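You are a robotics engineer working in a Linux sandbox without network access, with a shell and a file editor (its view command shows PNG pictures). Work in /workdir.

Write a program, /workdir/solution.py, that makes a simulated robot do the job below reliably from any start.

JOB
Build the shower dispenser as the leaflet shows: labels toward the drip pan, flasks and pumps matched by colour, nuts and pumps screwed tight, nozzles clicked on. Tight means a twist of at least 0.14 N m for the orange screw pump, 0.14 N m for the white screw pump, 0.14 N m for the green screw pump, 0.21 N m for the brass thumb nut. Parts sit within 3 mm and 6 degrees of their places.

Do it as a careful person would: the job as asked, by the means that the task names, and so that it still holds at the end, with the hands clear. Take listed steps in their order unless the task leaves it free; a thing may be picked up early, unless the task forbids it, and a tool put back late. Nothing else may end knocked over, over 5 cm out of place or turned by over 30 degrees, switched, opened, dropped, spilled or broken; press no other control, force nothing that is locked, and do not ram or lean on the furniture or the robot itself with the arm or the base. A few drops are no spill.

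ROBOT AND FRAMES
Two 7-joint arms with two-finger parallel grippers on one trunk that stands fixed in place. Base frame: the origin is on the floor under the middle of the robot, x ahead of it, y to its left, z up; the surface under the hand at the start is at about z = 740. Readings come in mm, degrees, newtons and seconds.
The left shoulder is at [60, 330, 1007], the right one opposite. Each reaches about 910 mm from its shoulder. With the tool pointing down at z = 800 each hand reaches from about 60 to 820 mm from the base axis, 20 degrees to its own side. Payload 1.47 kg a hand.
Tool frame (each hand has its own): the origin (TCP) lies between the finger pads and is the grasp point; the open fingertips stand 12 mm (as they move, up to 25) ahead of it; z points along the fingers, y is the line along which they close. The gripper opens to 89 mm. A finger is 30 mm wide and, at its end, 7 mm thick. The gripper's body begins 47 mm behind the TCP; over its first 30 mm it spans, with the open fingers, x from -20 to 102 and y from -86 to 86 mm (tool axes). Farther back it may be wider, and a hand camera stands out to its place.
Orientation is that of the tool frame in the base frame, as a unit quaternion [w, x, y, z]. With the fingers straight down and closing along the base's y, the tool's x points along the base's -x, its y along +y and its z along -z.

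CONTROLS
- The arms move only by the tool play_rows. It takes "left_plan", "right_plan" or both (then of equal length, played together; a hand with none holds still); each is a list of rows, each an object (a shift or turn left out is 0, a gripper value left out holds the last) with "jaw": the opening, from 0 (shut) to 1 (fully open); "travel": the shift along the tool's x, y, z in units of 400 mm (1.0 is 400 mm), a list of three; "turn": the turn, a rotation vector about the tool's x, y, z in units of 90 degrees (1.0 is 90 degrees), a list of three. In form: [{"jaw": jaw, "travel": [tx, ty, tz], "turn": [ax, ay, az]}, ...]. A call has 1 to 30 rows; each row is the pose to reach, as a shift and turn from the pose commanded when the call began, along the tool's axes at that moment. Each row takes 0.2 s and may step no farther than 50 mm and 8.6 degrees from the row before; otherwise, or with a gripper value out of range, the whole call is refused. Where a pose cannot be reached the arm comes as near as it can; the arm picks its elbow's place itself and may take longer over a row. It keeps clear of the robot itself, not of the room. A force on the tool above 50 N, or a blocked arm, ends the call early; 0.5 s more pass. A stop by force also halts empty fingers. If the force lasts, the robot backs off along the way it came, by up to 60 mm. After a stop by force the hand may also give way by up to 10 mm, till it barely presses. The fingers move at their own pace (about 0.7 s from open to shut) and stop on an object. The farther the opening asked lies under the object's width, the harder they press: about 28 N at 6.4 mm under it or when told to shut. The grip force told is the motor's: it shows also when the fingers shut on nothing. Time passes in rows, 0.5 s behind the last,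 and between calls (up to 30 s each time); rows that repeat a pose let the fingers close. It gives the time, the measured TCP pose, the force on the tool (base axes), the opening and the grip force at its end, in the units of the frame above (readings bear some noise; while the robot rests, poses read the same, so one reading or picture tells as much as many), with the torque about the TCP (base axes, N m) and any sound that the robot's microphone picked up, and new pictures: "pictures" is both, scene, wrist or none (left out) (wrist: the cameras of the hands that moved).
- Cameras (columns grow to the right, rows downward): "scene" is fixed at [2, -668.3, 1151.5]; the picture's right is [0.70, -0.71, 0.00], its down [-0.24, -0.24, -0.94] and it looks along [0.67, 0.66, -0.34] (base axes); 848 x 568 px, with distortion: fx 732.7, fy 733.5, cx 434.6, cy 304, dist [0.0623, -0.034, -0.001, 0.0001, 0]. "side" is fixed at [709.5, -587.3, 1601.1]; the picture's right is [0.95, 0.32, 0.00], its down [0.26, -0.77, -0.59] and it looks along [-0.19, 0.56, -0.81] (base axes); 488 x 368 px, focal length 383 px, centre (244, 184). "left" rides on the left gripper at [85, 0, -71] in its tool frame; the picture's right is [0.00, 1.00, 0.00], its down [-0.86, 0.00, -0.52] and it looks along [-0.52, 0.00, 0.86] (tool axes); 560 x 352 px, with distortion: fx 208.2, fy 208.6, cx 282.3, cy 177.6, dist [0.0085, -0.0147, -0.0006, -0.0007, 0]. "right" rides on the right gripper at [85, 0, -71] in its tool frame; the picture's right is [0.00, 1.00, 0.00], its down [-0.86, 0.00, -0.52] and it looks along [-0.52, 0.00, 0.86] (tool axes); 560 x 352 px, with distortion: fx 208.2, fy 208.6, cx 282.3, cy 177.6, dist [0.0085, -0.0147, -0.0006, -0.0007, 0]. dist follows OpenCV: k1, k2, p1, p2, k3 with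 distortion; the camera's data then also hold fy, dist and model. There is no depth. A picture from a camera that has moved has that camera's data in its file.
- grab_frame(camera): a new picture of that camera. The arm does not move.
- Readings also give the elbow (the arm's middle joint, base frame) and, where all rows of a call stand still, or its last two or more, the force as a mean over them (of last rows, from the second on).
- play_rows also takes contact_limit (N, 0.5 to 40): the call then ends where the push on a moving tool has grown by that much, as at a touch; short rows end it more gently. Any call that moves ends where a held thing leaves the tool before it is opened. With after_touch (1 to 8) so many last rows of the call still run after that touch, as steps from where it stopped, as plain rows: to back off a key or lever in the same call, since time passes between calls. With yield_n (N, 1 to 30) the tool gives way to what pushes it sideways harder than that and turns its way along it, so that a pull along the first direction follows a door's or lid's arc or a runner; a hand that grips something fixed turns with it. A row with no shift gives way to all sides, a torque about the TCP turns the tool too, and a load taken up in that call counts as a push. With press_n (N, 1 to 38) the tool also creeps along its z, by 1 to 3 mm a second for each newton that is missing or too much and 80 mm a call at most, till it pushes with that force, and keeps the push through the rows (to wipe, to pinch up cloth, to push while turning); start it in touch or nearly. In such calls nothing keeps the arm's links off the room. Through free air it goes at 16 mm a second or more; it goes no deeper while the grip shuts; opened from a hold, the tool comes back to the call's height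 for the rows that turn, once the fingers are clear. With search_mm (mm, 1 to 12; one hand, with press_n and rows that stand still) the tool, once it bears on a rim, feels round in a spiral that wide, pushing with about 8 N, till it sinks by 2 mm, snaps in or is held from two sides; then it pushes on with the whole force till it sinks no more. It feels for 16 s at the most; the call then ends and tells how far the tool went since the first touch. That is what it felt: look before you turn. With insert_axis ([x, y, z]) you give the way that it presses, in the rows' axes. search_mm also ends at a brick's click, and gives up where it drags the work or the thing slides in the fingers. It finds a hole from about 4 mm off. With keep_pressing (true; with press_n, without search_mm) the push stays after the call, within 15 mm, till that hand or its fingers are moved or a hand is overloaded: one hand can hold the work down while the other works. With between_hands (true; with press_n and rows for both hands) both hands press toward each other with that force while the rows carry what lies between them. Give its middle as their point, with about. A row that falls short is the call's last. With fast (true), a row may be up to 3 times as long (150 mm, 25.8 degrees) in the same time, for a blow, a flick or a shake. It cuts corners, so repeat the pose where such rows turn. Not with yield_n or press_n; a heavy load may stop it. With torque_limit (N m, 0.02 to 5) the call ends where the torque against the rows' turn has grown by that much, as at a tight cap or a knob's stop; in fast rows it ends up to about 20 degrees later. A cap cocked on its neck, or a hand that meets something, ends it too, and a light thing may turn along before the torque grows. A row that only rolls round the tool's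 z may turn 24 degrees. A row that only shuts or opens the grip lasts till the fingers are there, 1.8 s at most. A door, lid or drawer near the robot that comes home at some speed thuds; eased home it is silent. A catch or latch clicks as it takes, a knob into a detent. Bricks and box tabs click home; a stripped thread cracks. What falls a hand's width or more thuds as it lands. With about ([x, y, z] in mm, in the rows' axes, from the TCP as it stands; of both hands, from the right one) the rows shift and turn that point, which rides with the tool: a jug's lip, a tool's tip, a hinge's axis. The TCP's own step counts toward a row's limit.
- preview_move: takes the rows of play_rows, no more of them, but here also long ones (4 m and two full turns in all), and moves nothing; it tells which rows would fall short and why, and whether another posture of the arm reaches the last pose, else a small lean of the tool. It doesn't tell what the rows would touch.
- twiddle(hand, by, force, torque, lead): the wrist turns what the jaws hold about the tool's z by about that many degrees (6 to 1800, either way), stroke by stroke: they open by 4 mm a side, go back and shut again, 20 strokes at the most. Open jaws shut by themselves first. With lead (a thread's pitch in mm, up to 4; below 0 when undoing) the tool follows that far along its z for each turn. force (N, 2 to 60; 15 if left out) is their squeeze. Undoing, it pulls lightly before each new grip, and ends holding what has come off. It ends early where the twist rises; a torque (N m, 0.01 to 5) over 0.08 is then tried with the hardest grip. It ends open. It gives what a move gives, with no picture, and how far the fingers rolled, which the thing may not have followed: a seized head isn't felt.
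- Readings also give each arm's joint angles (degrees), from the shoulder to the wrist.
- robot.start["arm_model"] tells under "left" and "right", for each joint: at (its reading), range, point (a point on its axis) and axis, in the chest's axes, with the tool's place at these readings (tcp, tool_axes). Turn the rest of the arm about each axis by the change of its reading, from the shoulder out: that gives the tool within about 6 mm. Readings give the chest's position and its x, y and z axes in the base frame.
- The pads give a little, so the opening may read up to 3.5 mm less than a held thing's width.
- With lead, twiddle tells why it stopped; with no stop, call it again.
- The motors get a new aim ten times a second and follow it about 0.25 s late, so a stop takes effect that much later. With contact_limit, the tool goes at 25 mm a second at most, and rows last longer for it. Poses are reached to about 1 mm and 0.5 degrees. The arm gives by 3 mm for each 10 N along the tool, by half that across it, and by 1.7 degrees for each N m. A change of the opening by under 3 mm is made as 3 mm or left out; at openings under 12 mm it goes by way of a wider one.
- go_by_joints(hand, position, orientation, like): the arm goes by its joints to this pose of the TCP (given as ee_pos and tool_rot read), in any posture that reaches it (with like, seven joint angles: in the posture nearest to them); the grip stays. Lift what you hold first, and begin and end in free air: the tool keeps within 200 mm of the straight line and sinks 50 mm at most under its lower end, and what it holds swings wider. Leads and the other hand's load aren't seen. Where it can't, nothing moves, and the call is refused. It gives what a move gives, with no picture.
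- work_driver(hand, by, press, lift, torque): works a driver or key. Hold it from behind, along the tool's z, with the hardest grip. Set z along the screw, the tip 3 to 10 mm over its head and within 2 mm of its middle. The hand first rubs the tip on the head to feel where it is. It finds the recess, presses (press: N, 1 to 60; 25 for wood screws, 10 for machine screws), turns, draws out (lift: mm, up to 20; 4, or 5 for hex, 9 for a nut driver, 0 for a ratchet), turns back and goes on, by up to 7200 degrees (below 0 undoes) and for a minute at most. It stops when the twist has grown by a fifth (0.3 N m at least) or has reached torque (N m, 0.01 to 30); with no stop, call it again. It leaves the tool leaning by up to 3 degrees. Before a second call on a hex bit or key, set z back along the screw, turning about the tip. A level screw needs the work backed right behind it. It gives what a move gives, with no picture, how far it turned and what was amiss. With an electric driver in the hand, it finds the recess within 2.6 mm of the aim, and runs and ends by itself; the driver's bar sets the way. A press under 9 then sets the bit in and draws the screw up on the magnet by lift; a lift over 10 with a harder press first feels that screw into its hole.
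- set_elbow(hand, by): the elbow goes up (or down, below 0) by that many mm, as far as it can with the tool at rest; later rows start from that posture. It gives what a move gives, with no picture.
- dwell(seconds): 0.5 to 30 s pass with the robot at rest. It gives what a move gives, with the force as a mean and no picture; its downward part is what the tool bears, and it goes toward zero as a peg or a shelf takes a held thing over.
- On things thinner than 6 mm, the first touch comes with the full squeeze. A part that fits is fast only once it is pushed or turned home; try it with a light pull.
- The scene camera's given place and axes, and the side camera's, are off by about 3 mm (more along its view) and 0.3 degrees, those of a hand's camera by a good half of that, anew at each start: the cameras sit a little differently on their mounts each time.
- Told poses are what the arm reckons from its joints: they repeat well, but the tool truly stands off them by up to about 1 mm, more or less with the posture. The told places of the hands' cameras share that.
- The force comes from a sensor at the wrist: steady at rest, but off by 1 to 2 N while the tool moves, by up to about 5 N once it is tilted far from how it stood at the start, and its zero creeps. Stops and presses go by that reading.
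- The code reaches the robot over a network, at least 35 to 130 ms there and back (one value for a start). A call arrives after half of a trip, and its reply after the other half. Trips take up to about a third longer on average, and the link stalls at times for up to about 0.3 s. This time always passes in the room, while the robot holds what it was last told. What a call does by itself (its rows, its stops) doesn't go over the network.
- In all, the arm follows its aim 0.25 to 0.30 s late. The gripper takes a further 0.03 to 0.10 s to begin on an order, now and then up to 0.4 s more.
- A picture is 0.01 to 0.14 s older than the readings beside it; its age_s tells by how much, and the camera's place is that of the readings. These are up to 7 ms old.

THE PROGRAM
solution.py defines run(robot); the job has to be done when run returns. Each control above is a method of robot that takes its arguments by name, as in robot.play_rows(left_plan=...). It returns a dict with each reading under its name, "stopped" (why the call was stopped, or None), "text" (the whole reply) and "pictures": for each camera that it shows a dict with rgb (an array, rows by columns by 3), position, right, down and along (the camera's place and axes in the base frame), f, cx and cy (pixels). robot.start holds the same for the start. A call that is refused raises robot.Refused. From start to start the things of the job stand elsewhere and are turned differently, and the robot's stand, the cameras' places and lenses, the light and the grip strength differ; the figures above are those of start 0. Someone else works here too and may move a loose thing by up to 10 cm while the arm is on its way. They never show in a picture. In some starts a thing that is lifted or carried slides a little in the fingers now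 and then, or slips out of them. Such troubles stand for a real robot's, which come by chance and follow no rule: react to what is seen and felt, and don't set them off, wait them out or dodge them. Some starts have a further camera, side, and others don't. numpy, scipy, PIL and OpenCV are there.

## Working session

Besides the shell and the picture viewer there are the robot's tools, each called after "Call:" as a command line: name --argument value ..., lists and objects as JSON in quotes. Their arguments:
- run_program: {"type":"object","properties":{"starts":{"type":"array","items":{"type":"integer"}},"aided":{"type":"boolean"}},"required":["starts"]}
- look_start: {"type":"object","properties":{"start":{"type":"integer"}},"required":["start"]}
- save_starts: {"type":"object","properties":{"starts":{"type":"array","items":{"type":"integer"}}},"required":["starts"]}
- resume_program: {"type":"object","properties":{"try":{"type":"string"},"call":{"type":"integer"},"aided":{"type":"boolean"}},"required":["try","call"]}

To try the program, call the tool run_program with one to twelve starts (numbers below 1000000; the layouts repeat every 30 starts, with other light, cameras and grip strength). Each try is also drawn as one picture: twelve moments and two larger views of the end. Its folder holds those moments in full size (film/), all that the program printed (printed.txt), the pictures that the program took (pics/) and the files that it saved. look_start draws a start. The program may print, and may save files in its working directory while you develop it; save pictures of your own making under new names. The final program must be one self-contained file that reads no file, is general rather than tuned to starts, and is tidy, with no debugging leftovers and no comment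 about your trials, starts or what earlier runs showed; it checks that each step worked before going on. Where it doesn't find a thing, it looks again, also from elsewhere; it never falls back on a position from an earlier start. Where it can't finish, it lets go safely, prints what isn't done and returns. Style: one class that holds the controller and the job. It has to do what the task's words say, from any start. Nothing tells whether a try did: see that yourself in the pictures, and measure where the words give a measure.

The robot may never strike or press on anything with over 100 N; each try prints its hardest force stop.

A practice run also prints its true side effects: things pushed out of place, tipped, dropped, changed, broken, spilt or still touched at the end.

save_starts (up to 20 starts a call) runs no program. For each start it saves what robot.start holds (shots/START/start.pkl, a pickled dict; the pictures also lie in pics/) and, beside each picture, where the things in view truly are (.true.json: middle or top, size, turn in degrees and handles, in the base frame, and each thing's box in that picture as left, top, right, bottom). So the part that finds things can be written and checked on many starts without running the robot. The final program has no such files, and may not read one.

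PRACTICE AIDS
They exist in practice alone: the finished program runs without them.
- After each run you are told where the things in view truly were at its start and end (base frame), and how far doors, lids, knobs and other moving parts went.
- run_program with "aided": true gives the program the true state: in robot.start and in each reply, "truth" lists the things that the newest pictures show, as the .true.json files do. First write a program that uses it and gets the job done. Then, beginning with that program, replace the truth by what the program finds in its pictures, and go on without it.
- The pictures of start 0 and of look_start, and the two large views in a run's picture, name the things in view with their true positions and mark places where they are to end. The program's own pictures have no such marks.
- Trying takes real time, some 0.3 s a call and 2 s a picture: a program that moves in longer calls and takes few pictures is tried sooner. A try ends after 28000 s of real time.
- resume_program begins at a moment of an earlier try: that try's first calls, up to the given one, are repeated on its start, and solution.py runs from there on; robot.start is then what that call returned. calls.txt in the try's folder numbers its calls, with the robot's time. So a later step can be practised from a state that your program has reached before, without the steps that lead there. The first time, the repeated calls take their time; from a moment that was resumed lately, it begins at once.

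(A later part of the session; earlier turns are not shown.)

```bash
cd /workdir; python3 -c "
from PIL import Image
im=Image.open('shots/0/pics/000_scene.png').crop((150,110,750,560)).resize((1800,1350),Image.LANCZOS); im.save('v/a.png')"
```

```text
(no output)
```

View /workdir/v/a.png

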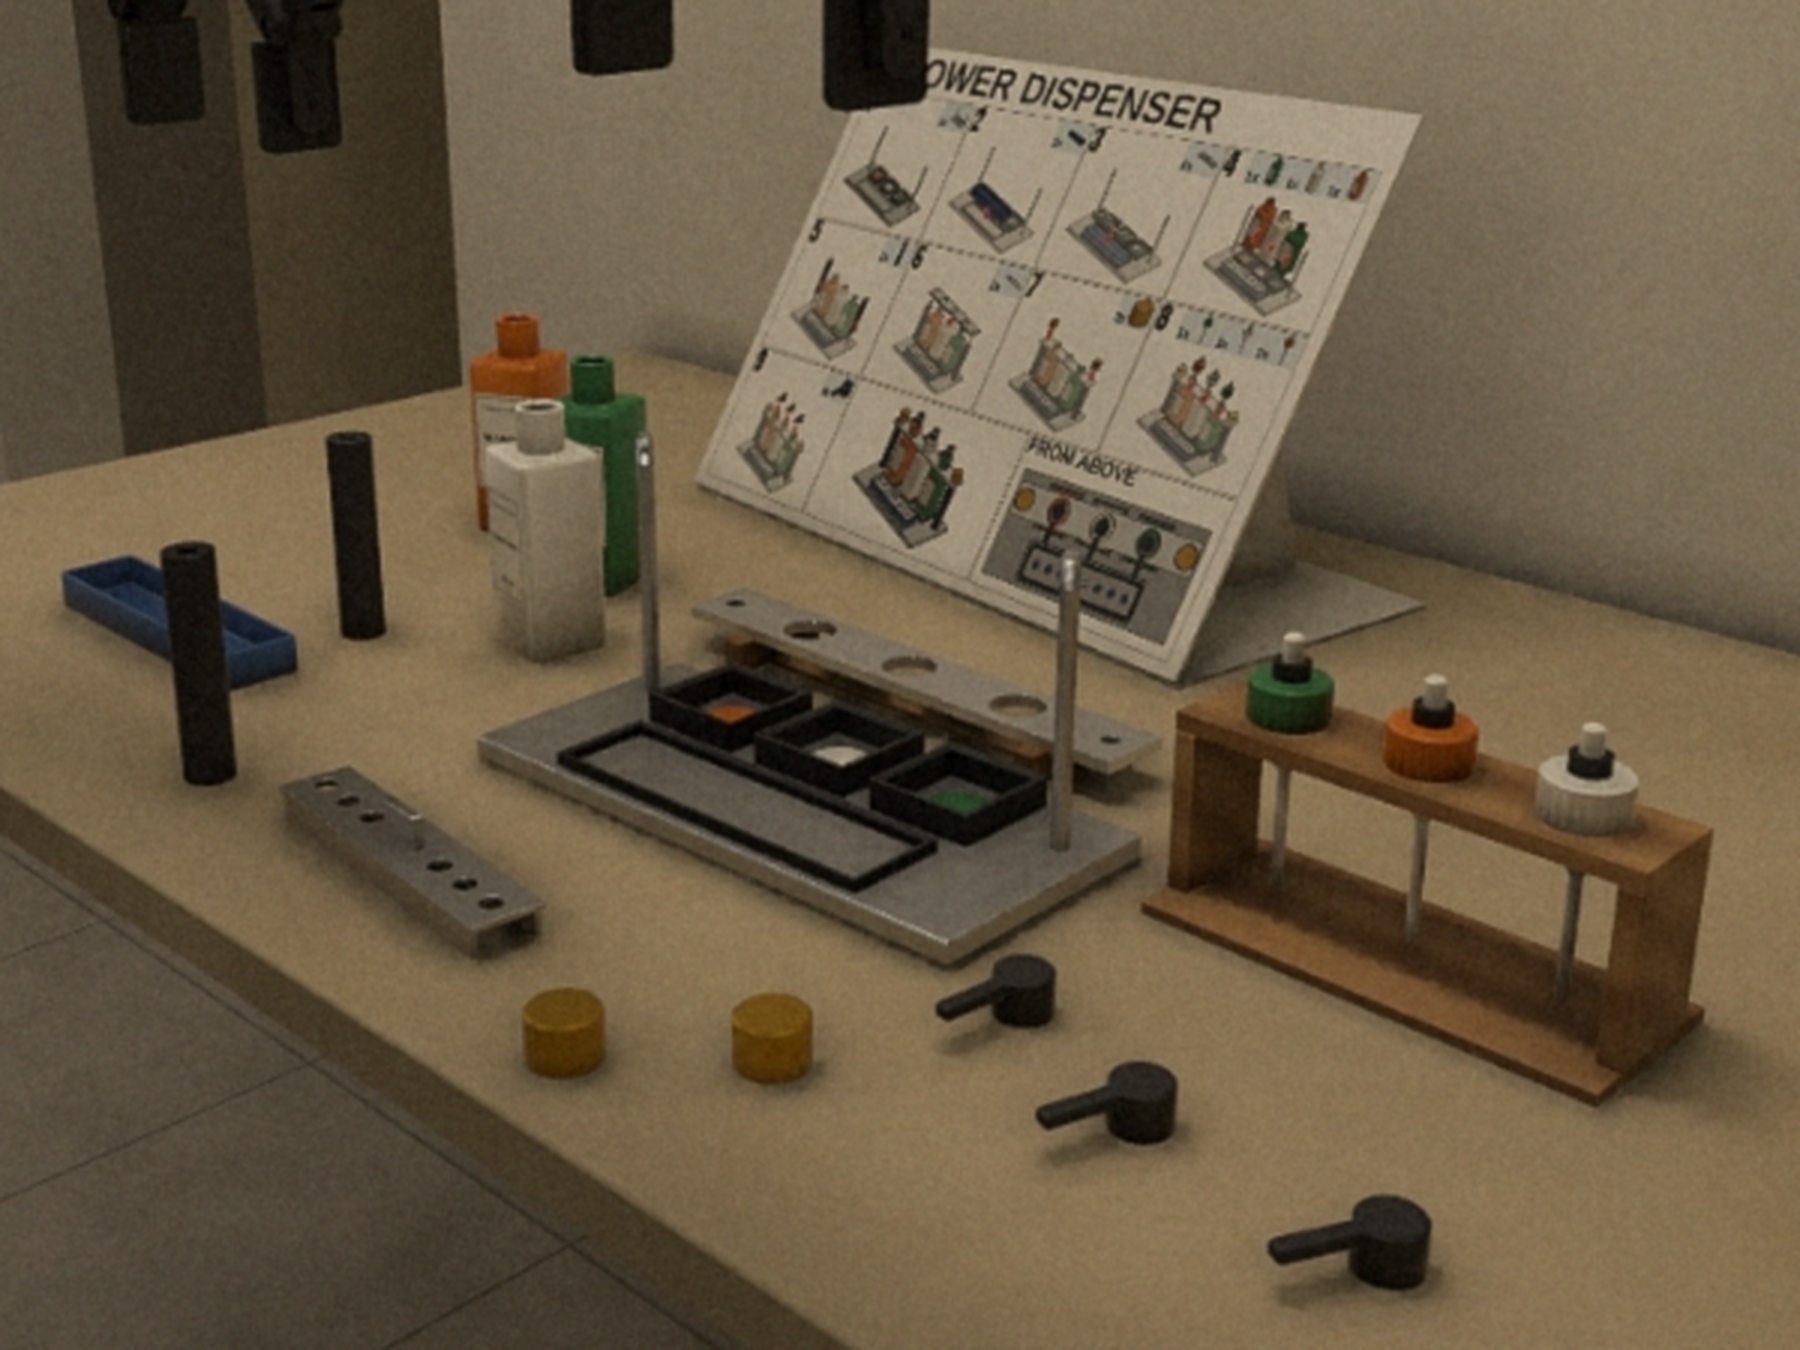

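```bash
cd /workdir; cat > dev/mont.py <<'E'
import sys
from PIL import Image, ImageDraw
def mont(files,out,cols,scale=1.0,crop=None):
    ims=[Image.open(f).convert('RGB') for f in files]
    if crop: ims=[i.crop(crop) for i in ims]
    ims=[i.resize((int(i.width*scale),int(i.height*scale)),Image.LANCZOS) for i in ims]
    w=max(i.width for i in ims);h=max(i.height for i in ims)
    rows=(len(ims)+cols-1)//cols
    M=Image.new('RGB',(w*cols,h*rows))
    for k,i in enumerate(ims):
        ImageDraw.Draw(i).text((3,3),'/'.join(files[k].split('/')[-3:]),fill=(255,255,0))
        M.paste(i,((k%cols)*w,(k//cols)*h))
    M.save(out)
if __name__=='__main__':
    mont(sys.argv[4:],sys.argv[1],int(sys.argv[2]),float(sys.argv[3]))
E
python3 dev/mont.py v/a.png 3 0.75 shots/{1,2,3,4,5,9,12,16,22}/pics/000_scene.png; python3 dev/mont.py v/b.png 3 1.1 shots/{1,2,3,4,5,9,12,16,22,23,24,28}/pics/000_left.png
```

```text
(no output)
```

View /workdir/v/a.png

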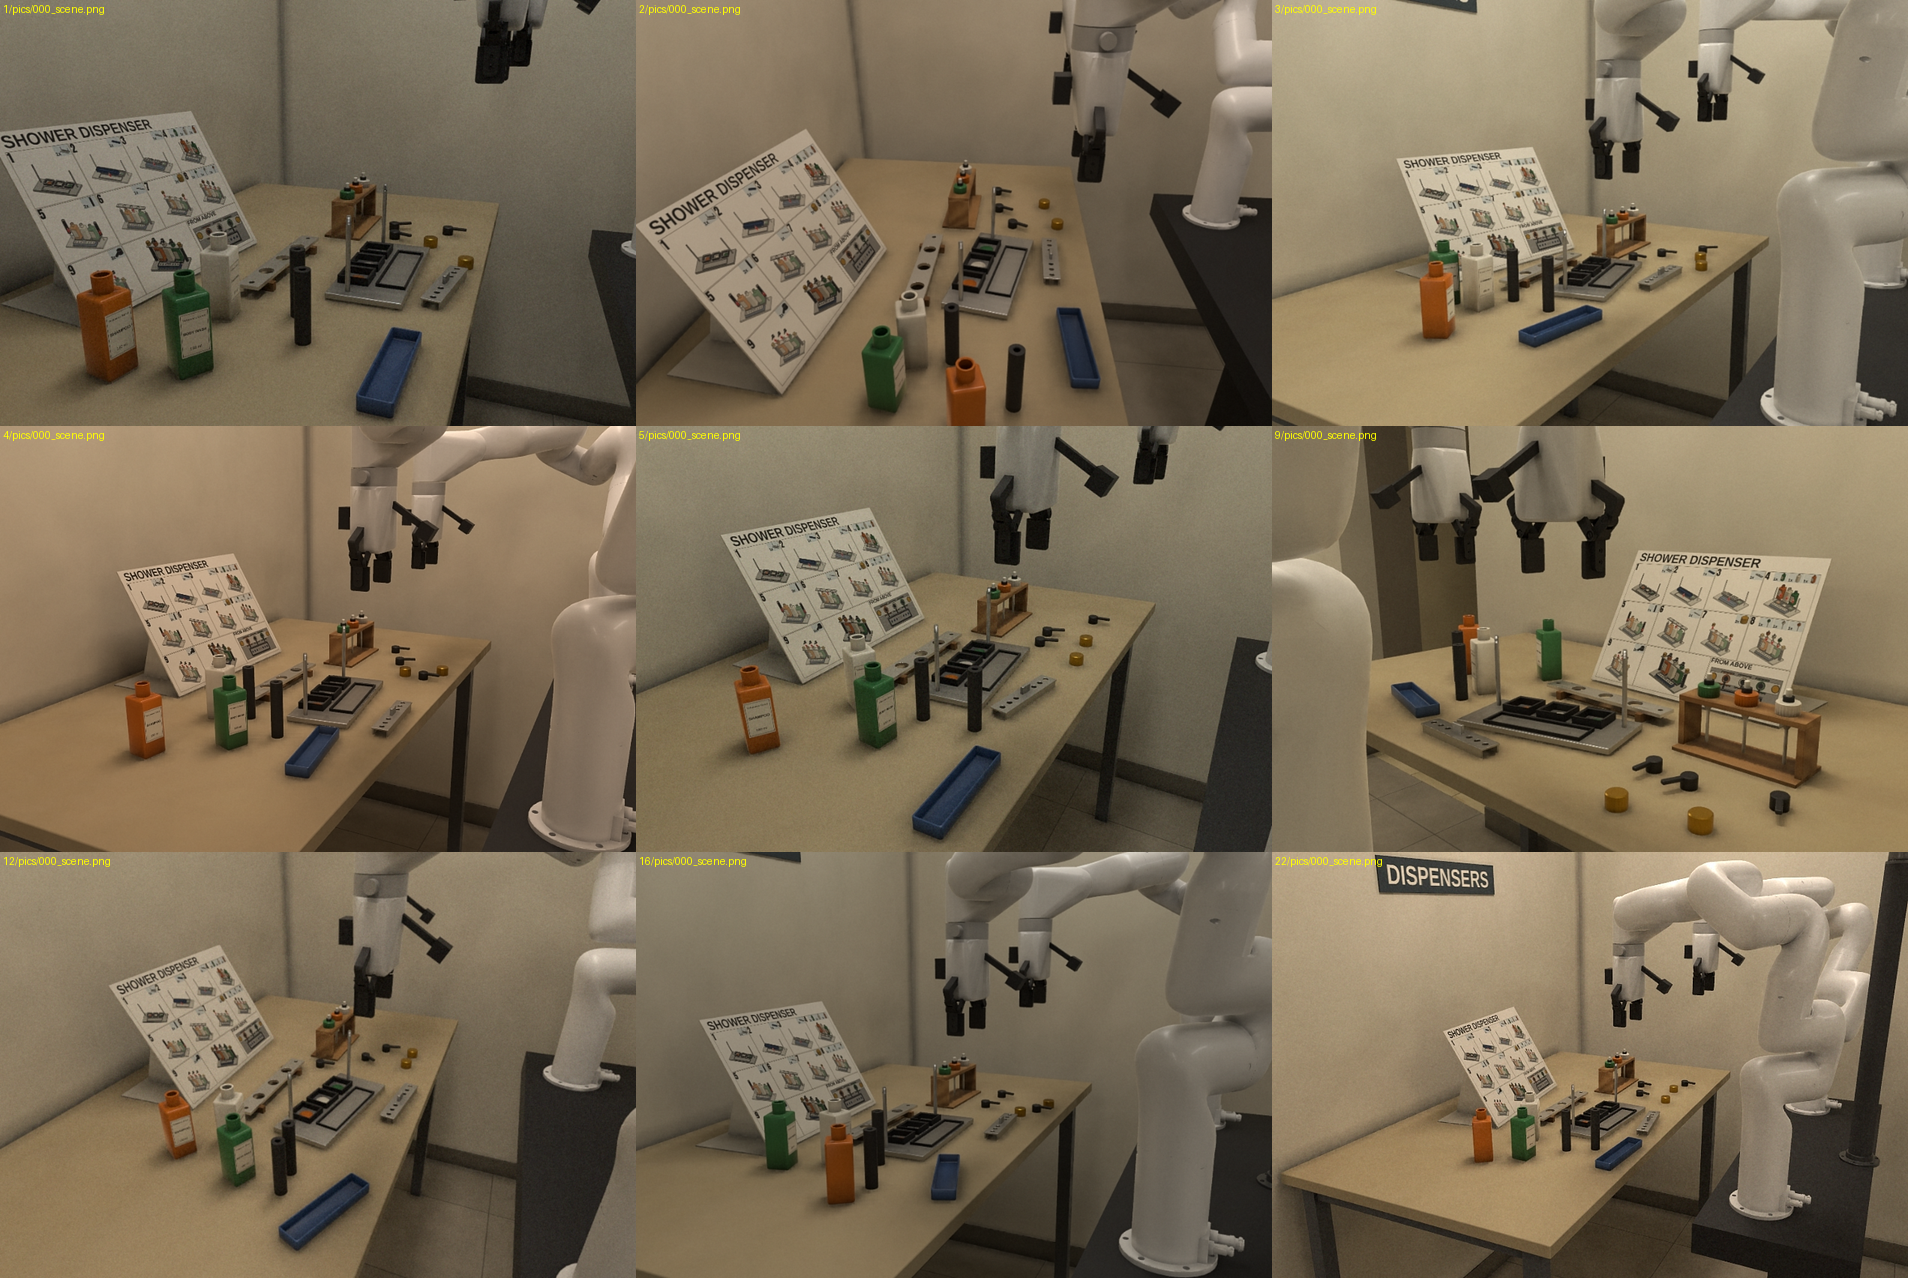

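View /workdir/v/b.png

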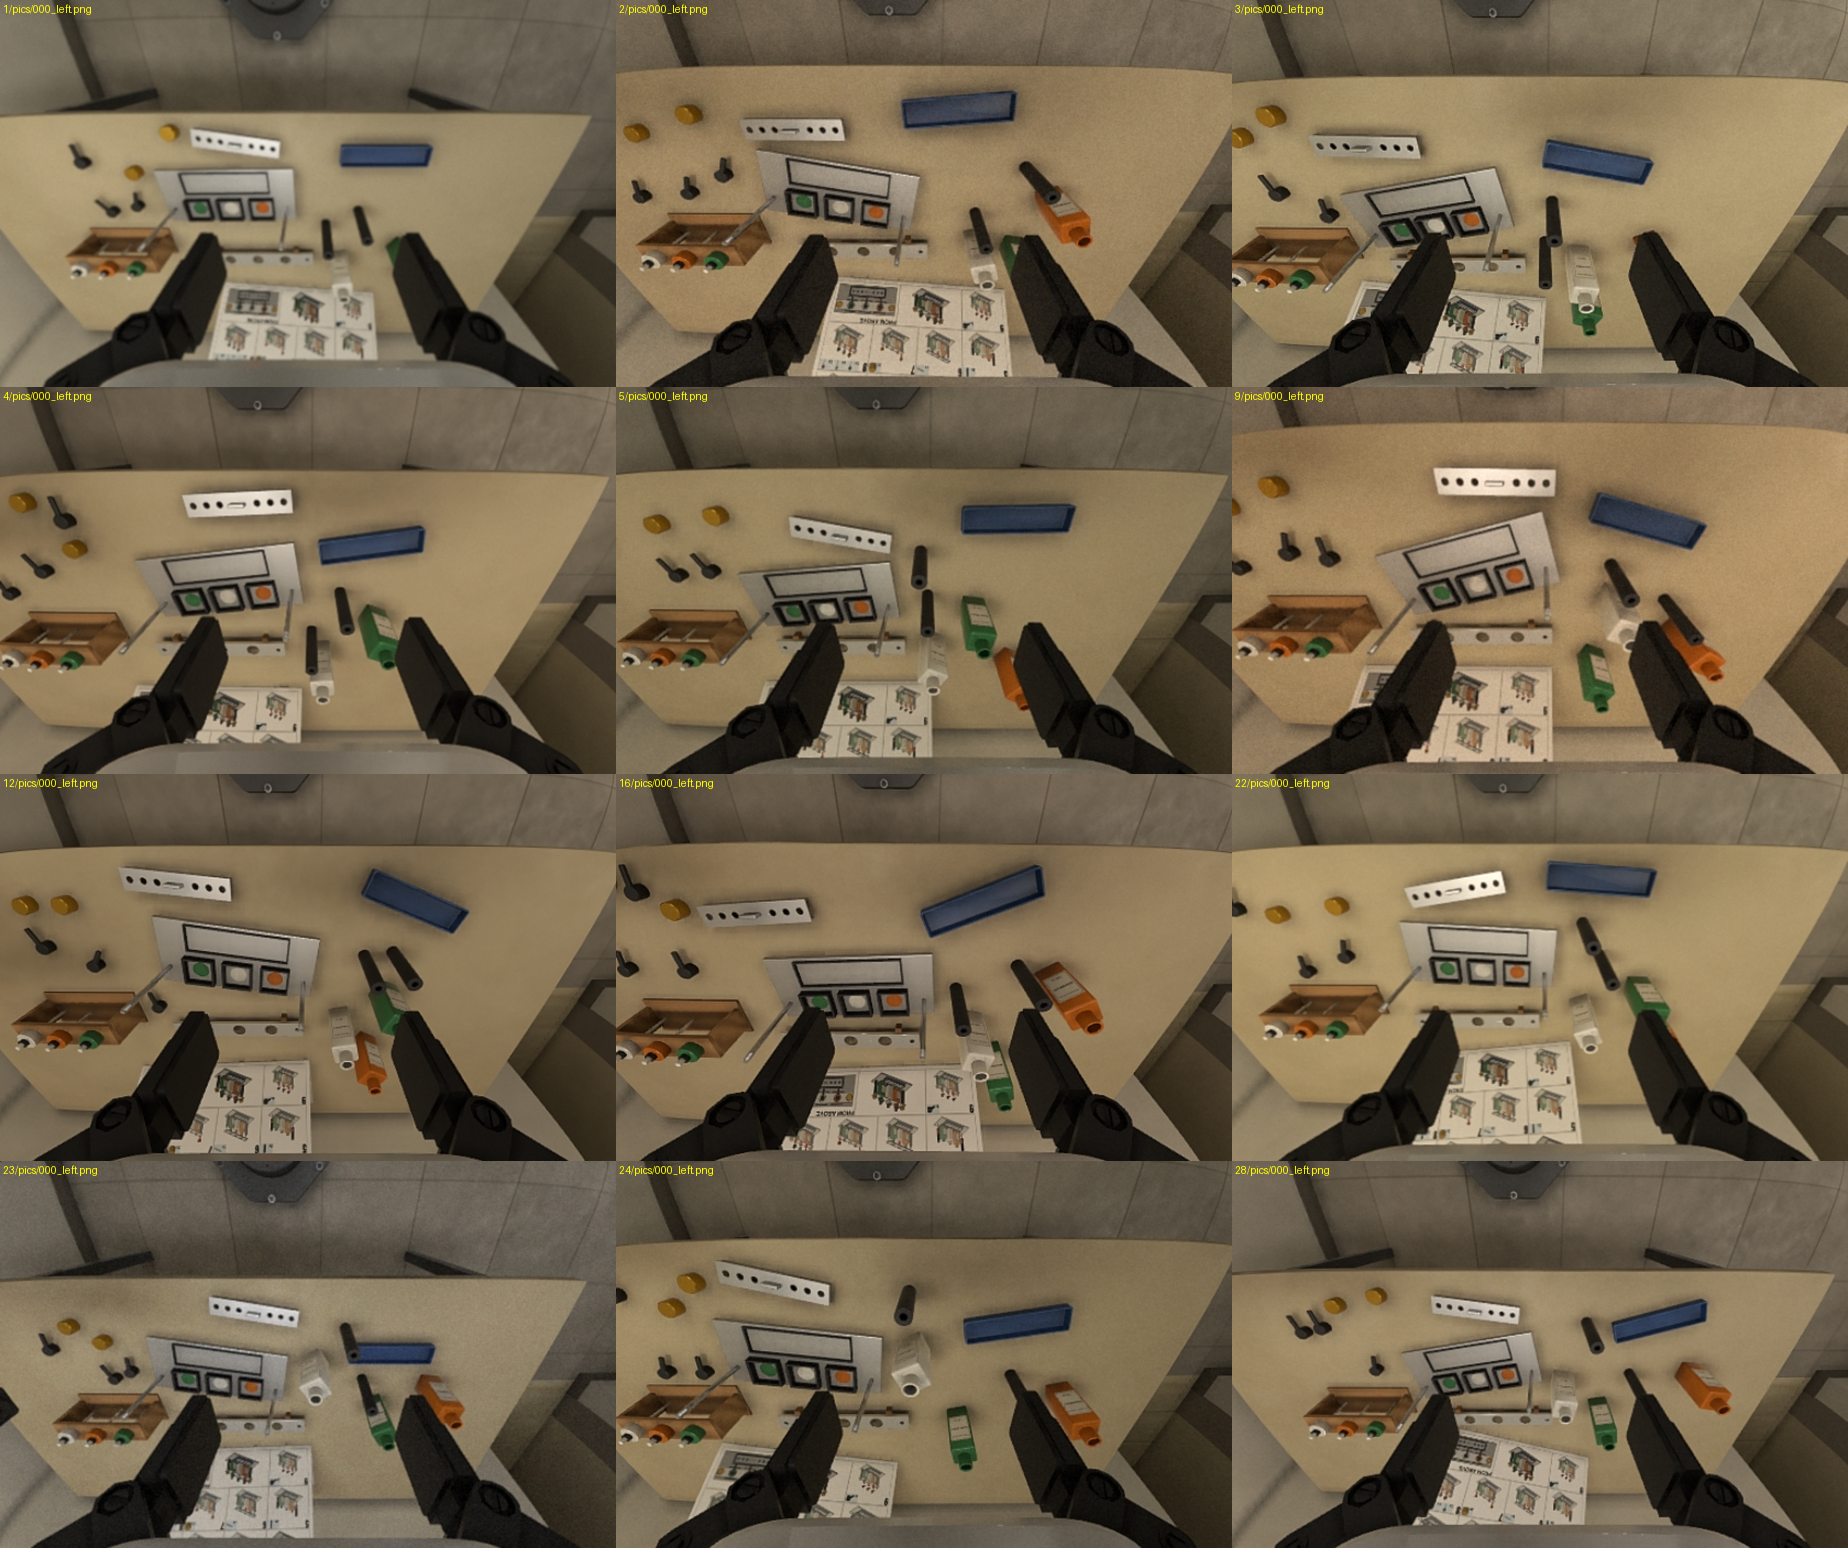

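```bash
cd /workdir; cat > dev/xlib.py <<'E'
import numpy as np, time, pickle, json
from scipy.spatial.transform import Rotation as Rot
R0=np.diag([-1.,1.,-1.])
def Rz(a): return Rot.from_euler('z',a,degrees=True).as_matrix()
def Ry(a): return Rot.from_euler('y',a,degrees=True).as_matrix()
def Rx(a): return Rot.from_euler('x',a,degrees=True).as_matrix()
def down(yaw=0,pitch=0): return Rz(yaw)@Ry(pitch)@R0
class X:
    def __init__(s,robot):
        s.r=robot; s.last=robot.start; s.log=[]
    def pose(s,h):
        q=s.last[h+'_tool_rot']
        return np.array(s.last[h+'_ee_pos'],float),Rot.from_quat([q[1],q[2],q[3],q[0]]).as_matrix()
    def call(s,name,**k):
        t=time.time()
        r=getattr(s.r,name)(**k)
        if 'left_ee_pos' in r: s.last=r
        s.log.append((name,k,{a:b for a,b in r.items()}))
        return r
    def show(s,h,tag=''):
        r=s.last;p,R=s.pose(h)
        e=Rot.from_matrix(R@R0.T).as_euler('ZYX',degrees=True)
        print(tag,h,'t',r['clock'],p,np.round(e,2),'F',r[h+'_wrist_force'],'T',r[h+'_ft_torque'],'w',r[h+'_grip_width'],r[h+'_grasp_force'],'J',r[h+'_joint angles'],'STOP' if r['stopped'] else '',r['stopped'] or '')
    def extra(s):
        for l in s.last['text'].split('\n'):
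            if not l.startswith(('left_','right_','chest','clock')): print('   |',l[:600])
    def move(s,h,p,R=None,jaw=None,step=40,astep=8,hold=0,**k):
        p0,Ra=s.pose(h)
        if R is None: R=Ra
        d=Ra.T@(np.array(p,float)-p0); w=Rot.from_matrix(Ra.T@R).as_rotvec(degrees=True)
        n=int(max(1,np.ceil(np.linalg.norm(d)/step),np.ceil(np.linalg.norm(w)/astep)))
        if n+hold>30:
            s.move(h,(p0+np.array(p))/2,Ra@Rot.from_rotvec(w/2,degrees=True).as_matrix(),jaw,step,astep)
            return s.move(h,p,R,jaw,step,astep,hold,**k)
        rows=[dict(travel=list(map(float,d*min(i,n)/n/400)),turn=list(map(float,w*min(i,n)/n/90))) for i in range(1,n+1+hold)]
        if jaw is not None:
            for r in rows: r['jaw']=jaw
        return s.call('play_rows',**{h+'_plan':rows},**k)
    def jaw(s,h,j,n=1):
        return s.call('play_rows',**{h+'_plan':[dict(jaw=j)]*n})
    def grab(s,c):
        return s.call('grab_frame',camera=c)
    def save(s,name='log.pkl'):
        pickle.dump(s.log,open(name,'wb'))
E
cat > dev/x1.py <<'E'
def run(robot):
    x=X(robot)
    def look(h,p,R,tag):
        t=time.time()
        x.move(h,p,R); x.show(h,tag); x.extra(); r=x.grab(h); print('   dt',time.time()-t, list(r.keys()) if tag=='leaf1' else '')
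    x.move('right',[400,-330,1050],down())
    look('left',[660,60,1020],down(0,-20),'leaf1')
    look('left',[720,60,1020],down(0,-15),'leaf2')
    look('left',[720,-60,1020],down(0,-15),'leaf3')
    look('left',[700,-60,930],down(0,-15),'leaf4')
    look('left',[700,40,930],down(0,-15),'leaf5')
    look('left',[600,-40,920],down(0,0),'base')
    look('left',[660,-40,920],down(0,20),'base2')
    look('left',[600,-40,920],down(45,0),'base45')
    look('left',[600,-40,920],down(90,0),'base90')
    look('left',[600,-40,920],down(0,0),'base')
    look('left',[600,-40,920],down(-45,0),'base-45')
    look('left',[600,-40,920],down(-90,0),'base-90')
    look('left',[450,330,1050],down(0,0),'home')
    look('right',[600,-40,920],down(0,0),'base')
    look('right',[600,-40,920],down(45,0),'base45')
    look('right',[600,-40,920],down(90,0),'base90')
    look('right',[600,-40,920],down(0,0),'base')
    look('right',[600,-40,920],down(-45,0),'base-45')
    look('right',[600,-40,920],down(-90,0),'base-90')
    look('right',[670,-300,900],down(0,0),'pumps')
    look('right',[500,-290,820],down(0,0),'noz')
    look('right',[420,-150,820],down(0,0),'nut')
    print(x.last.get('truth'))
    x.save()
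E
cat dev/xlib.py dev/x1.py > solution.py
```

```text
(no output)
```

Call:
run_program --starts '[0]' --aided true

```text
start 0: the program ran to its end; ended at 49 s after 45 calls; force stops 0; side effects: none; picture: runs/003_start0/film.png
truly, at the start (base frame, mm): dispenser base middle [600.0, -40.0, 809.0], turned -88.0 degrees; square shampoo flask middle [756.0, 351.0, 803.0], turned -65.0 degrees; square conditioner flask middle [645.0, 188.0, 803.0], turned -101.0 degrees; square body wash flask middle [723.0, 243.0, 803.0], turned -70.0 degrees; yoke plate middle [715.0, 0.0, 759.0], turned -90.0 degrees; post sleeve middle [439.0, 167.0, 793.0], turned -95.0 degrees; post sleeve middle [587.0, 269.0, 793.0], turned -80.0 degrees; blue drip pan middle [515.0, 330.0, 750.0], turned -91.0 degrees; drip grid middle [446.0, 26.0, 755.0], turned -96.0 degrees; orange screw pump middle [670.0, -300.0, 803.0], turned -90.0 degrees; black nozzle middle [527.0, -219.0, 749.0], turned -96.0 degrees; white screw pump middle [670.0, -360.0, 803.0], turned -90.0 degrees; black nozzle middle [500.0, -290.0, 749.0], turned -107.0 degrees; green screw pump middle [670.0, -240.0, 803.0], turned -90.0 degrees; black nozzle middle [495.0, -385.0, 749.0], turned -116.0 degrees; brass thumb nut middle [406.0, -128.0, 750.0], turned -84.0 degrees
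truly, at the end (base frame, mm): dispenser base middle [600.0, -40.0, 809.0], turned -88.0 degrees; square shampoo flask middle [756.0, 351.0, 803.0], turned -65.0 degrees; square conditioner flask middle [645.0, 188.0, 803.0], turned -101.0 degrees; square body wash flask middle [723.0, 243.0, 803.0], turned -70.0 degrees; yoke plate middle [715.0, 0.0, 759.0], turned -90.0 degrees; post sleeve middle [439.0, 167.0, 793.0], turned -95.0 degrees; post sleeve middle [587.0, 269.0, 793.0], turned -80.0 degrees; blue drip pan middle [515.0, 330.0, 750.0], turned -91.0 degrees; drip grid middle [446.0, 26.0, 755.0], turned -96.0 degrees; orange screw pump middle [670.0, -300.0, 803.0], turned -90.0 degrees; black nozzle middle [527.0, -219.0, 749.0], turned -96.0 degrees; white screw pump middle [670.0, -360.0, 803.0], turned -90.0 degrees; black nozzle middle [500.0, -290.0, 749.0], turned -107.0 degrees; green screw pump middle [670.0, -240.0, 803.0], turned -90.0 degrees; black nozzle middle [495.0, -385.0, 749.0], turned -116.0 degrees; brass thumb nut middle [406.0, -128.0, 750.0], turned -84.0 degrees
0.0] w 88.7 0.1 J [125.7, -95.2, -78.4, 134.0, -85.4, 102.3, -100.1]  
   | right joints allow a turn about the tool's z of: [280.0, -70.0]
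   dt 1.424558401107788 
[{'name': 'dispenser base', 'centre': [600.0, -40.0, 809.0], 'size': [280.0, 125.0, 138.0], 'yaw': -88.0, 'tilt': 0, 'foot_top_z': [740.0, 878.0]}, {'name': 'square shampoo flask', 'centre': [756.0, 351.0, 803.0], 'size': [44.0, 44.0, 127.0], 'yaw': -65.0, 'tilt': 0, 'foot_top_z': [740.0, 867.0]}, {'name': 'square conditioner flask', 'centre': [645.0, 188.0, 803.0], 'size': [44.0, 44.0, 127.0], 'yaw': -101.0, 'tilt': 0, 'foot_top_z': [740.0, 867.0]}, {'name': 'square body wash flask', 'centre': [723.0, 243.0, 803.0], 'size': [44.0, 44.0, 127.0], 'yaw': -70.0, 'tilt': 0, 'foot_top_z': [740.0, 867.0]}, {'name': 'yoke plate', 'centre': [715.0, 0.0, 759.0], 'size': [272.0, 38.0, 6.0], 'yaw': -90.0, 'tilt': 0, 'foot_top_z': [756.0, 762.0]}, {'name': 'post sleeve', 'centre': [439.0, 167.0, 793.0], 'size': [21.0, 21.0, 106.0], 'yaw': -95.0, 'tilt': 0, 'foot_top_z': [740.0, 846.0]}, {'name': 'post sleeve', 'centre': [587.0, 269.0, 793.0], 'size': [21.0, 21.0, 106.0], 'yaw': -80.0, 'tilt': 0, 'foot_top_z': [740.0, 846.0]}, {'name': 'blue drip pan', 'centre': [515.0, 330.0, 750.0], 'size': [170.0, 42.0, 20.0], 'yaw': -91.0, 'tilt': 0, 'foot_top_z': [740.0, 760.0]}, {'name': 'drip grid', 'centre': [446.0, 26.0, 755.0], 'size': [161.0, 33.0, 30.0], 'yaw': -96.0, 'tilt': 0, 'foot_top_z': [740.0, 770.0]}, {'name': 'orange screw pump', 'centre': [670.0, -300.0, 803.0], 'size': [32.0, 32.0, 106.0], 'yaw': -90.0, 'tilt': 0, 'foot_top_z': [750.0, 856.0]}, {'name': 'black nozzle', 'centre': [527.0, -219.0, 749.0], 'size': [23.0, 52.0, 18.0], 'yaw': -96.0, 'tilt': 0, 'foot_top_z': [740.0, 758.0]}, {'name': 'white screw pump', 'centre': [670.0, -360.0, 803.0], 'size': [32.0, 32.0, 106.0], 'yaw': -90.0, 'tilt': 0, 'foot_top_z': [750.0, 856.0]}, {'name': 'black nozzle',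 'centre': [500.0, -290.0, 749.0], 'size': [23.0, 52.0, 18.0], 'yaw': -107.0, 'tilt': 0, 'foot_top_z': [740.0, 758.0]}, {'name': 'green screw pump', 'centre': [670.0, -240.0, 803.0], 'size': [32.0, 32.0, 106.0], 'yaw': -90.0, 'tilt': 0, 'foot_top_z': [750.0, 856.0]}, {'name': 'black nozzle', 'centre': [495.0, -385.0, 749.0], 'size': [23.0, 52.0, 18.0], 'yaw': -116.0, 'tilt': 0, 'foot_top_z': [740.0, 758.0]}, {'name': 'brass thumb nut', 'centre': [406.0, -128.0, 750.0], 'size': [28.0, 28.0, 20.0], 'yaw': -84.0, 'tilt': 0, 'foot_top_z': [740.0, 760.0]}]
```

```bash
cd /workdir; ls runs/003_start0 runs/003_start0/pics; cut -c1-260 runs/003_start0/printed.txt | head -80; head -5 runs/003_start0/calls.txt | cut -c1-300; df -h . | tail -1
```

```text
runs/003_start0:
calls.txt
film
film.png
log.pkl
pics
printed.txt
solution.py

runs/003_start0/pics:
000_left.json
000_left.png
000_right.json
000_right.png
000_scene.json
000_scene.png
000_side.json
000_side.png
003_left.json
003_left.png
006_left.json
006_left.png
008_left.json
008_left.png
010_left.json
010_left.png
013_left.json
013_left.png
015_left.json
015_left.png
017_left.json
017_left.png
020_left.json
020_left.png
022_left.json
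022_left.png
025_left.json
025_left.png
027_left.json
027_left.png
029_left.json
029_left.png
032_left.json
032_left.png
034_right.json
034_right.png
036_right.json
036_right.png
039_right.json
039_right.png
041_right.json
041_right.png
043_right.json
043_right.png
046_right.json
046_right.png
048_right.json
048_right.png
050_right.json
050_right.png
053_right.json
053_right.png
leaf1 left t 3.9 [ 659.9   60.5 1021.1] [  0.   -20.04   0.  ] F [-0.5, -0.1, 0.2] T [0.02, -0.06, 0.01] w 88.7 0.1 J [30.4, 22.2, -4.5, 85.2, -8.8, 54.9, -149.6]  
   | left joints allow a turn about the tool's z of: [30.0, -350.0]
   dt 1.602391004562378 ['stopped', 'text', 'taken', 'truth', 'pictures']
leaf2 left t 5.2 [ 720.2   59.8 1019.1] [ -0.12 -14.82   0.02] F [0.1, -0.6, 0.0] T [0.09, 0.03, 0.03] w 88.7 0.0 J [25.6, 41.7, -2.9, 53.1, -4.1, 71.8, -155.6]  
   | left joints allow a turn about the tool's z of: [20.0, -350.0]
   dt 1.322465419769287 
leaf3 left t 7.2 [7.1870e+02 1.0000e-01 1.0192e+03] [  0.02 -15.17  -0.12] F [-0.1, 0.2, 0.3] T [-0.03, 0.0, 0.0] w 88.7 0.1 J [30.3, 57.2, -5.6, 26.0, -2.2, 83.5, -152.2]  
   | left hand out of reach, approached as far as the arm can: row 2 (row 2: the arm is stretched; short by 21.0 mm and 0.0 degrees)
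   | left joints allow a turn about the tool's z of: [20.0, -330.0]
   dt 1.2735795974731445 
leaf4 left t 9.4 [700.8 -59.2 930.7] [  0.02 -15.17  -0.12] F [0.1, -0.1, 0.4] T [0.01, 0.02, 0.0] w 88.7 0.1 J [35.8, 55.1, -5.3, 44.4, -4.2, 67.9, -145.5]  
   | left joints allow a turn about the tool's z of: [30.0, -330.0]
   dt 1.3223092555999756 
leaf5 left t 11.5 [699.5  38.3 928.1] [ -0.15 -14.93   0.25] F [-0.5, 0.1, 0.4] T [-0.01, -0.06, 0.0] w 88.7 0.0 J [31.1, 39.1, -7.0, 72.4, -2.8, 55.5, -152.7]  
   | left joints allow a turn about the tool's z of: [30.0, -350.0]
   dt 1.6268572807312012 
base left t 13.8 [599.7 -39.4 920.9] [ 0.23 -0.11 -0.11] F [-0.2, -0.1, 0.6] T [0.01, -0.03, 0.01] w 88.7 0.1 J [35.4, 39.7, -1.6, 68.2, 1.1, 72.0, -146.0]  
   | left joints allow a turn about the tool's z of: [30.0, -340.0]
   dt 1.4245610237121582 
base2 left t 15.1 [624.1 -39.2 922. ] [0.12 7.68 0.01] F [0.0, -0.1, 0.7] T [0.01, -0.01, 0.0] w 88.7 0.1 J [31.6, 63.6, 0.5, 25.1, 3.7, 97.8, -147.8]  
   | left hand out of reach, approached as far as the arm can: row 2 (row 2: the arm is stretched; short by 17.0 mm and 5.0 degrees)
   | left joints allow a turn about the tool's z of: [30.0, -330.0]
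   dt 1.0468144416809082 
base45 left t 17.2 [599.5 -39.6 918.8] [4.503e+01 1.100e-01 4.000e-02] F [-0.7, 0.0, 0.8] T [0.0, -0.1, 0.0] w 88.7 0.0 J [39.1, 40.1, -7.4, 68.1, 5.1, 72.1, -103.2]  
   | left joints allow a turn about the tool's z of: [80.0, -300.0]
   dt 1.5950462818145752 
base90 left t 19.2 [599.3 -40.6 920. ] [8.992e+01 8.000e-02 8.000e-02] F [-0.4, -0.3, 0.5] T [0.04, -0.05, 0.0] w 88.7 0.1 J [44.6, 41.0, -16.3, 67.5, 11.3, 72.9, -61.2]  
   | left joints allow a turn about the tool's z of: [120.0, -250.0]
   dt 1.2625298500061035 
base left t 22.3 [600.6 -39.7 920.3] [-0.34  0.    0.  ] F [-0.2, -0.4, 0.2] T [0.07, -0.03, 0.0] w 88.7 0.1 J [34.9, 40.1, -0.9, 67.5, 0.5, 72.4, -146.3]  
   | left joints allow a turn about the tool's z of: [30.0, -340.0]
   dt 2.071523904800415 
base-45 left t 24.3 [600.2 -40.1 919.8] [-4.467e+01 -4.000e-02 -1.100e-01] F [-0.2, -0.7, 0.0] T [0.09, -0.03, 0.0] w 88.7 0.1 J [9.2, 47.4, 43.3, 66.4, -31.0, 77.3, -175.5]  
   | left joints allow a turn about the tool's z of: [0.0, -360.0]
   dt 1.3428425788879395 
base-90 left t 25.6 [600.3 -39.8 919.4] [-58.31  -0.06  -0.1 ] F [-0.1, -0.3, 0.2] T [0.06, -0.02, 0.01] w 88.7 0.2 J [-1.5, 79.4, 101.6, 62.7, -85.6, 105.1, -175.4]  
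   | left hand out of reach, approached as far as the arm can: row 3 (row 3: joint 7 at its end (1 is at the shoulder); short by 0.0 mm and 9.0 degrees)
   | left joints allow a turn about the tool's z of: [0.0, -350.0]
   dt 1.0245060920715332 
home left t 29.3 [ 449.4  328.8 1051.6] [-0.23 -0.11  0.34] F [0.2, 0.0, 0.0] T [0.0, 0.03, 0.0] w 88.7 0.0 J [-68.2, 81.5, 131.1, 113.6, -62.4, 122.6, -123.4]  
   | left joints allow a turn about the tool's z of: [60.0, -340.0]
   dt 2.2878618240356445 
base right t 32.1 [600.1 -40.7 920.3] [-0.11  0.11 -0.11] F [-0.5, 0.0, -0.1] T [0.01, -0.09, 0.0] w 88.7 0.0 J [169.7, -43.4, -123.6, 81.7, -36.4, 74.4, -131.4]  
   | right joints allow a turn about the tool's z of: [310.0, -50.0]
   dt 1.6630754470825195 
base45 right t 34.1 [600.3 -40.  919.9] [45.03 -0.15  0.06] F [0.1, -0.1, 0.1] T [0.0, 0.01, 0.0] w 88.7 0.1 J [163.0, -54.2, -106.9, 80.7, -51.6, 81.9, -169.5]  
   | right joints allow a turn about the tool's z of: [350.0, -10.0]
   dt 1.2999262809753418 
base90 right t 35.5 [599.9 -39.9 919.5] [59.08 -0.21  0.14] F [0.1, -0.3, -0.5] T [0.04, 0.01, 0.0] w 88.7 0.1 J [164.0, -85.1, -70.9, 78.4, -88.8, 109.5, -175.6]  
   | right hand out of reach, approached as far as the arm can: row 3 (row 3: joint 7 at its end (1 is at the shoulder); short by 0.0 mm and 9.0 degrees)
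   | right joints allow a turn about the tool's z of: [350.0, 0.0]
   dt 1.2467114925384521 
base right t 37.9 [600.  -39.6 920.4] [-0.23 -0.11 -0.11] F [-0.1, 0.0, 0.1] T [0.0, 0.0, -0.01] w 88.7 0.1 J [164.2, -84.7, -71.1, 78.3, -88.7, 109.6, -116.3]  
   | right joints allow a turn about the tool's z of: [290.0, -50.0]
   dt 1.5361638069152832 
base-45 right t 39.9 [600.2 -40.3 919.4] [-45.03  -0.19  -0.17] F [0.0, 0.0, 0.0] T [0.0, 0.0, 0.0] w 88.7 0.1 J [164.0, -84.1, -72.0, 78.1, -87.8, 109.0, -71.5]  
   | right joints allow a turn about the tool's z of: [250.0, -100.0]
   dt 1.3553466796875 
base-90 right t 41.9 [599.9 -40.  920.7] [-9.e+01  8.e-02  8.e-02] F [0.0, 0.1, 0.4] T [-0.02, 0.0, -0.01] w 88.7 0.0 J [163.9, -84.4, -71.5, 78.3, -88.1, 109.1, -26.6]  
   | right joints allow a turn about the tool's z of: [200.0, -140.0]
   dt 1.7119619846343994 
pumps right t 45.0 [ 670.2 -299.4  899.2] [ 0.34 -0.    0.23] F [0.0, 0.2, 0.2] T [-0.03, 0.0, -0.01] w 88.7 0.1 J [137.8, -87.9, -70.9, 80.7, -90.9, 109.1, -141.5]  
   | right joints allow a turn about the tool's z of: [310.0, -30.0]
   dt 2.063688278198242 
noz right t 46.9 [ 499.5 -289.7  820. ] [-0.   -0.11  0.11] F [0.2, 0.1, -0.2] T [-0.01, 0.02, 0.0] w 88.7 0.1 J [110.1, -96.9, -77.9, 126.8, -88.4, 103.7, -123.7]  
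   | right joints allow a turn about the tool's z of: [300.0, -50.0]
   dt 1.3037092685699463 
nut right t 48.6 [ 420.9 -149.5  820.1] [-0.23  0.34 -0.34] F [-0.1, 0.0, -0.1] T [0.01, -0.03, 0.0] w 88.7 0.1 J [125.7, -95.2, -78.4, 134.0, -85.4, 102.3, -100.1]  
   | right joints allow a turn about the tool's z of: [280.0, -70.0]
   dt 1.424558401107788 
[{'name': 'dispenser base', 'centre': [600.0, -40.0, 809.0], 'size': [280.0, 125.0, 138.0], 'yaw': -88.0, 'tilt': 0, 'foot_top_z': [740.0, 878.0]}, {'name': 'square shampoo flask', 'centre': [756.0, 351.0, 803.0], 'size': [44.0, 44.0, 127.0], 'yaw': -65.0, 'ti
1 1.2 s play_rows
2 3.9 s play_rows
3 4.0 s grab_frame
4 5.2 s play_rows
5 5.2 s grab_frame
/dev/vda        252G  1.5G   80G   2% /
```

```bash
cd /workdir; python3 -c "
from PIL import Image
ims=[Image.open(f'runs/003_start0/pics/{n}_left.png').rotate(180) for n in ['003','006','010','013']]
M=Image.new('RGB',(1904,1196))
for k,i in enumerate(ims): M.paste(i.resize((952,598),Image.LANCZOS),((k%2)*952,(k//2)*598))
M.save('v/a.png')
Image.open('shots/1/pics/000_scene.png').crop((0,130,360,430)).resize((1800,1500),Image.LANCZOS).save('v/b.png')
"; python3 dev/mont.py v/c.png 2 1.7 runs/003_start0/pics/{015_left,022_left,048_right,050_right,053_right,017_left}.png
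```

```text
(no output)
```

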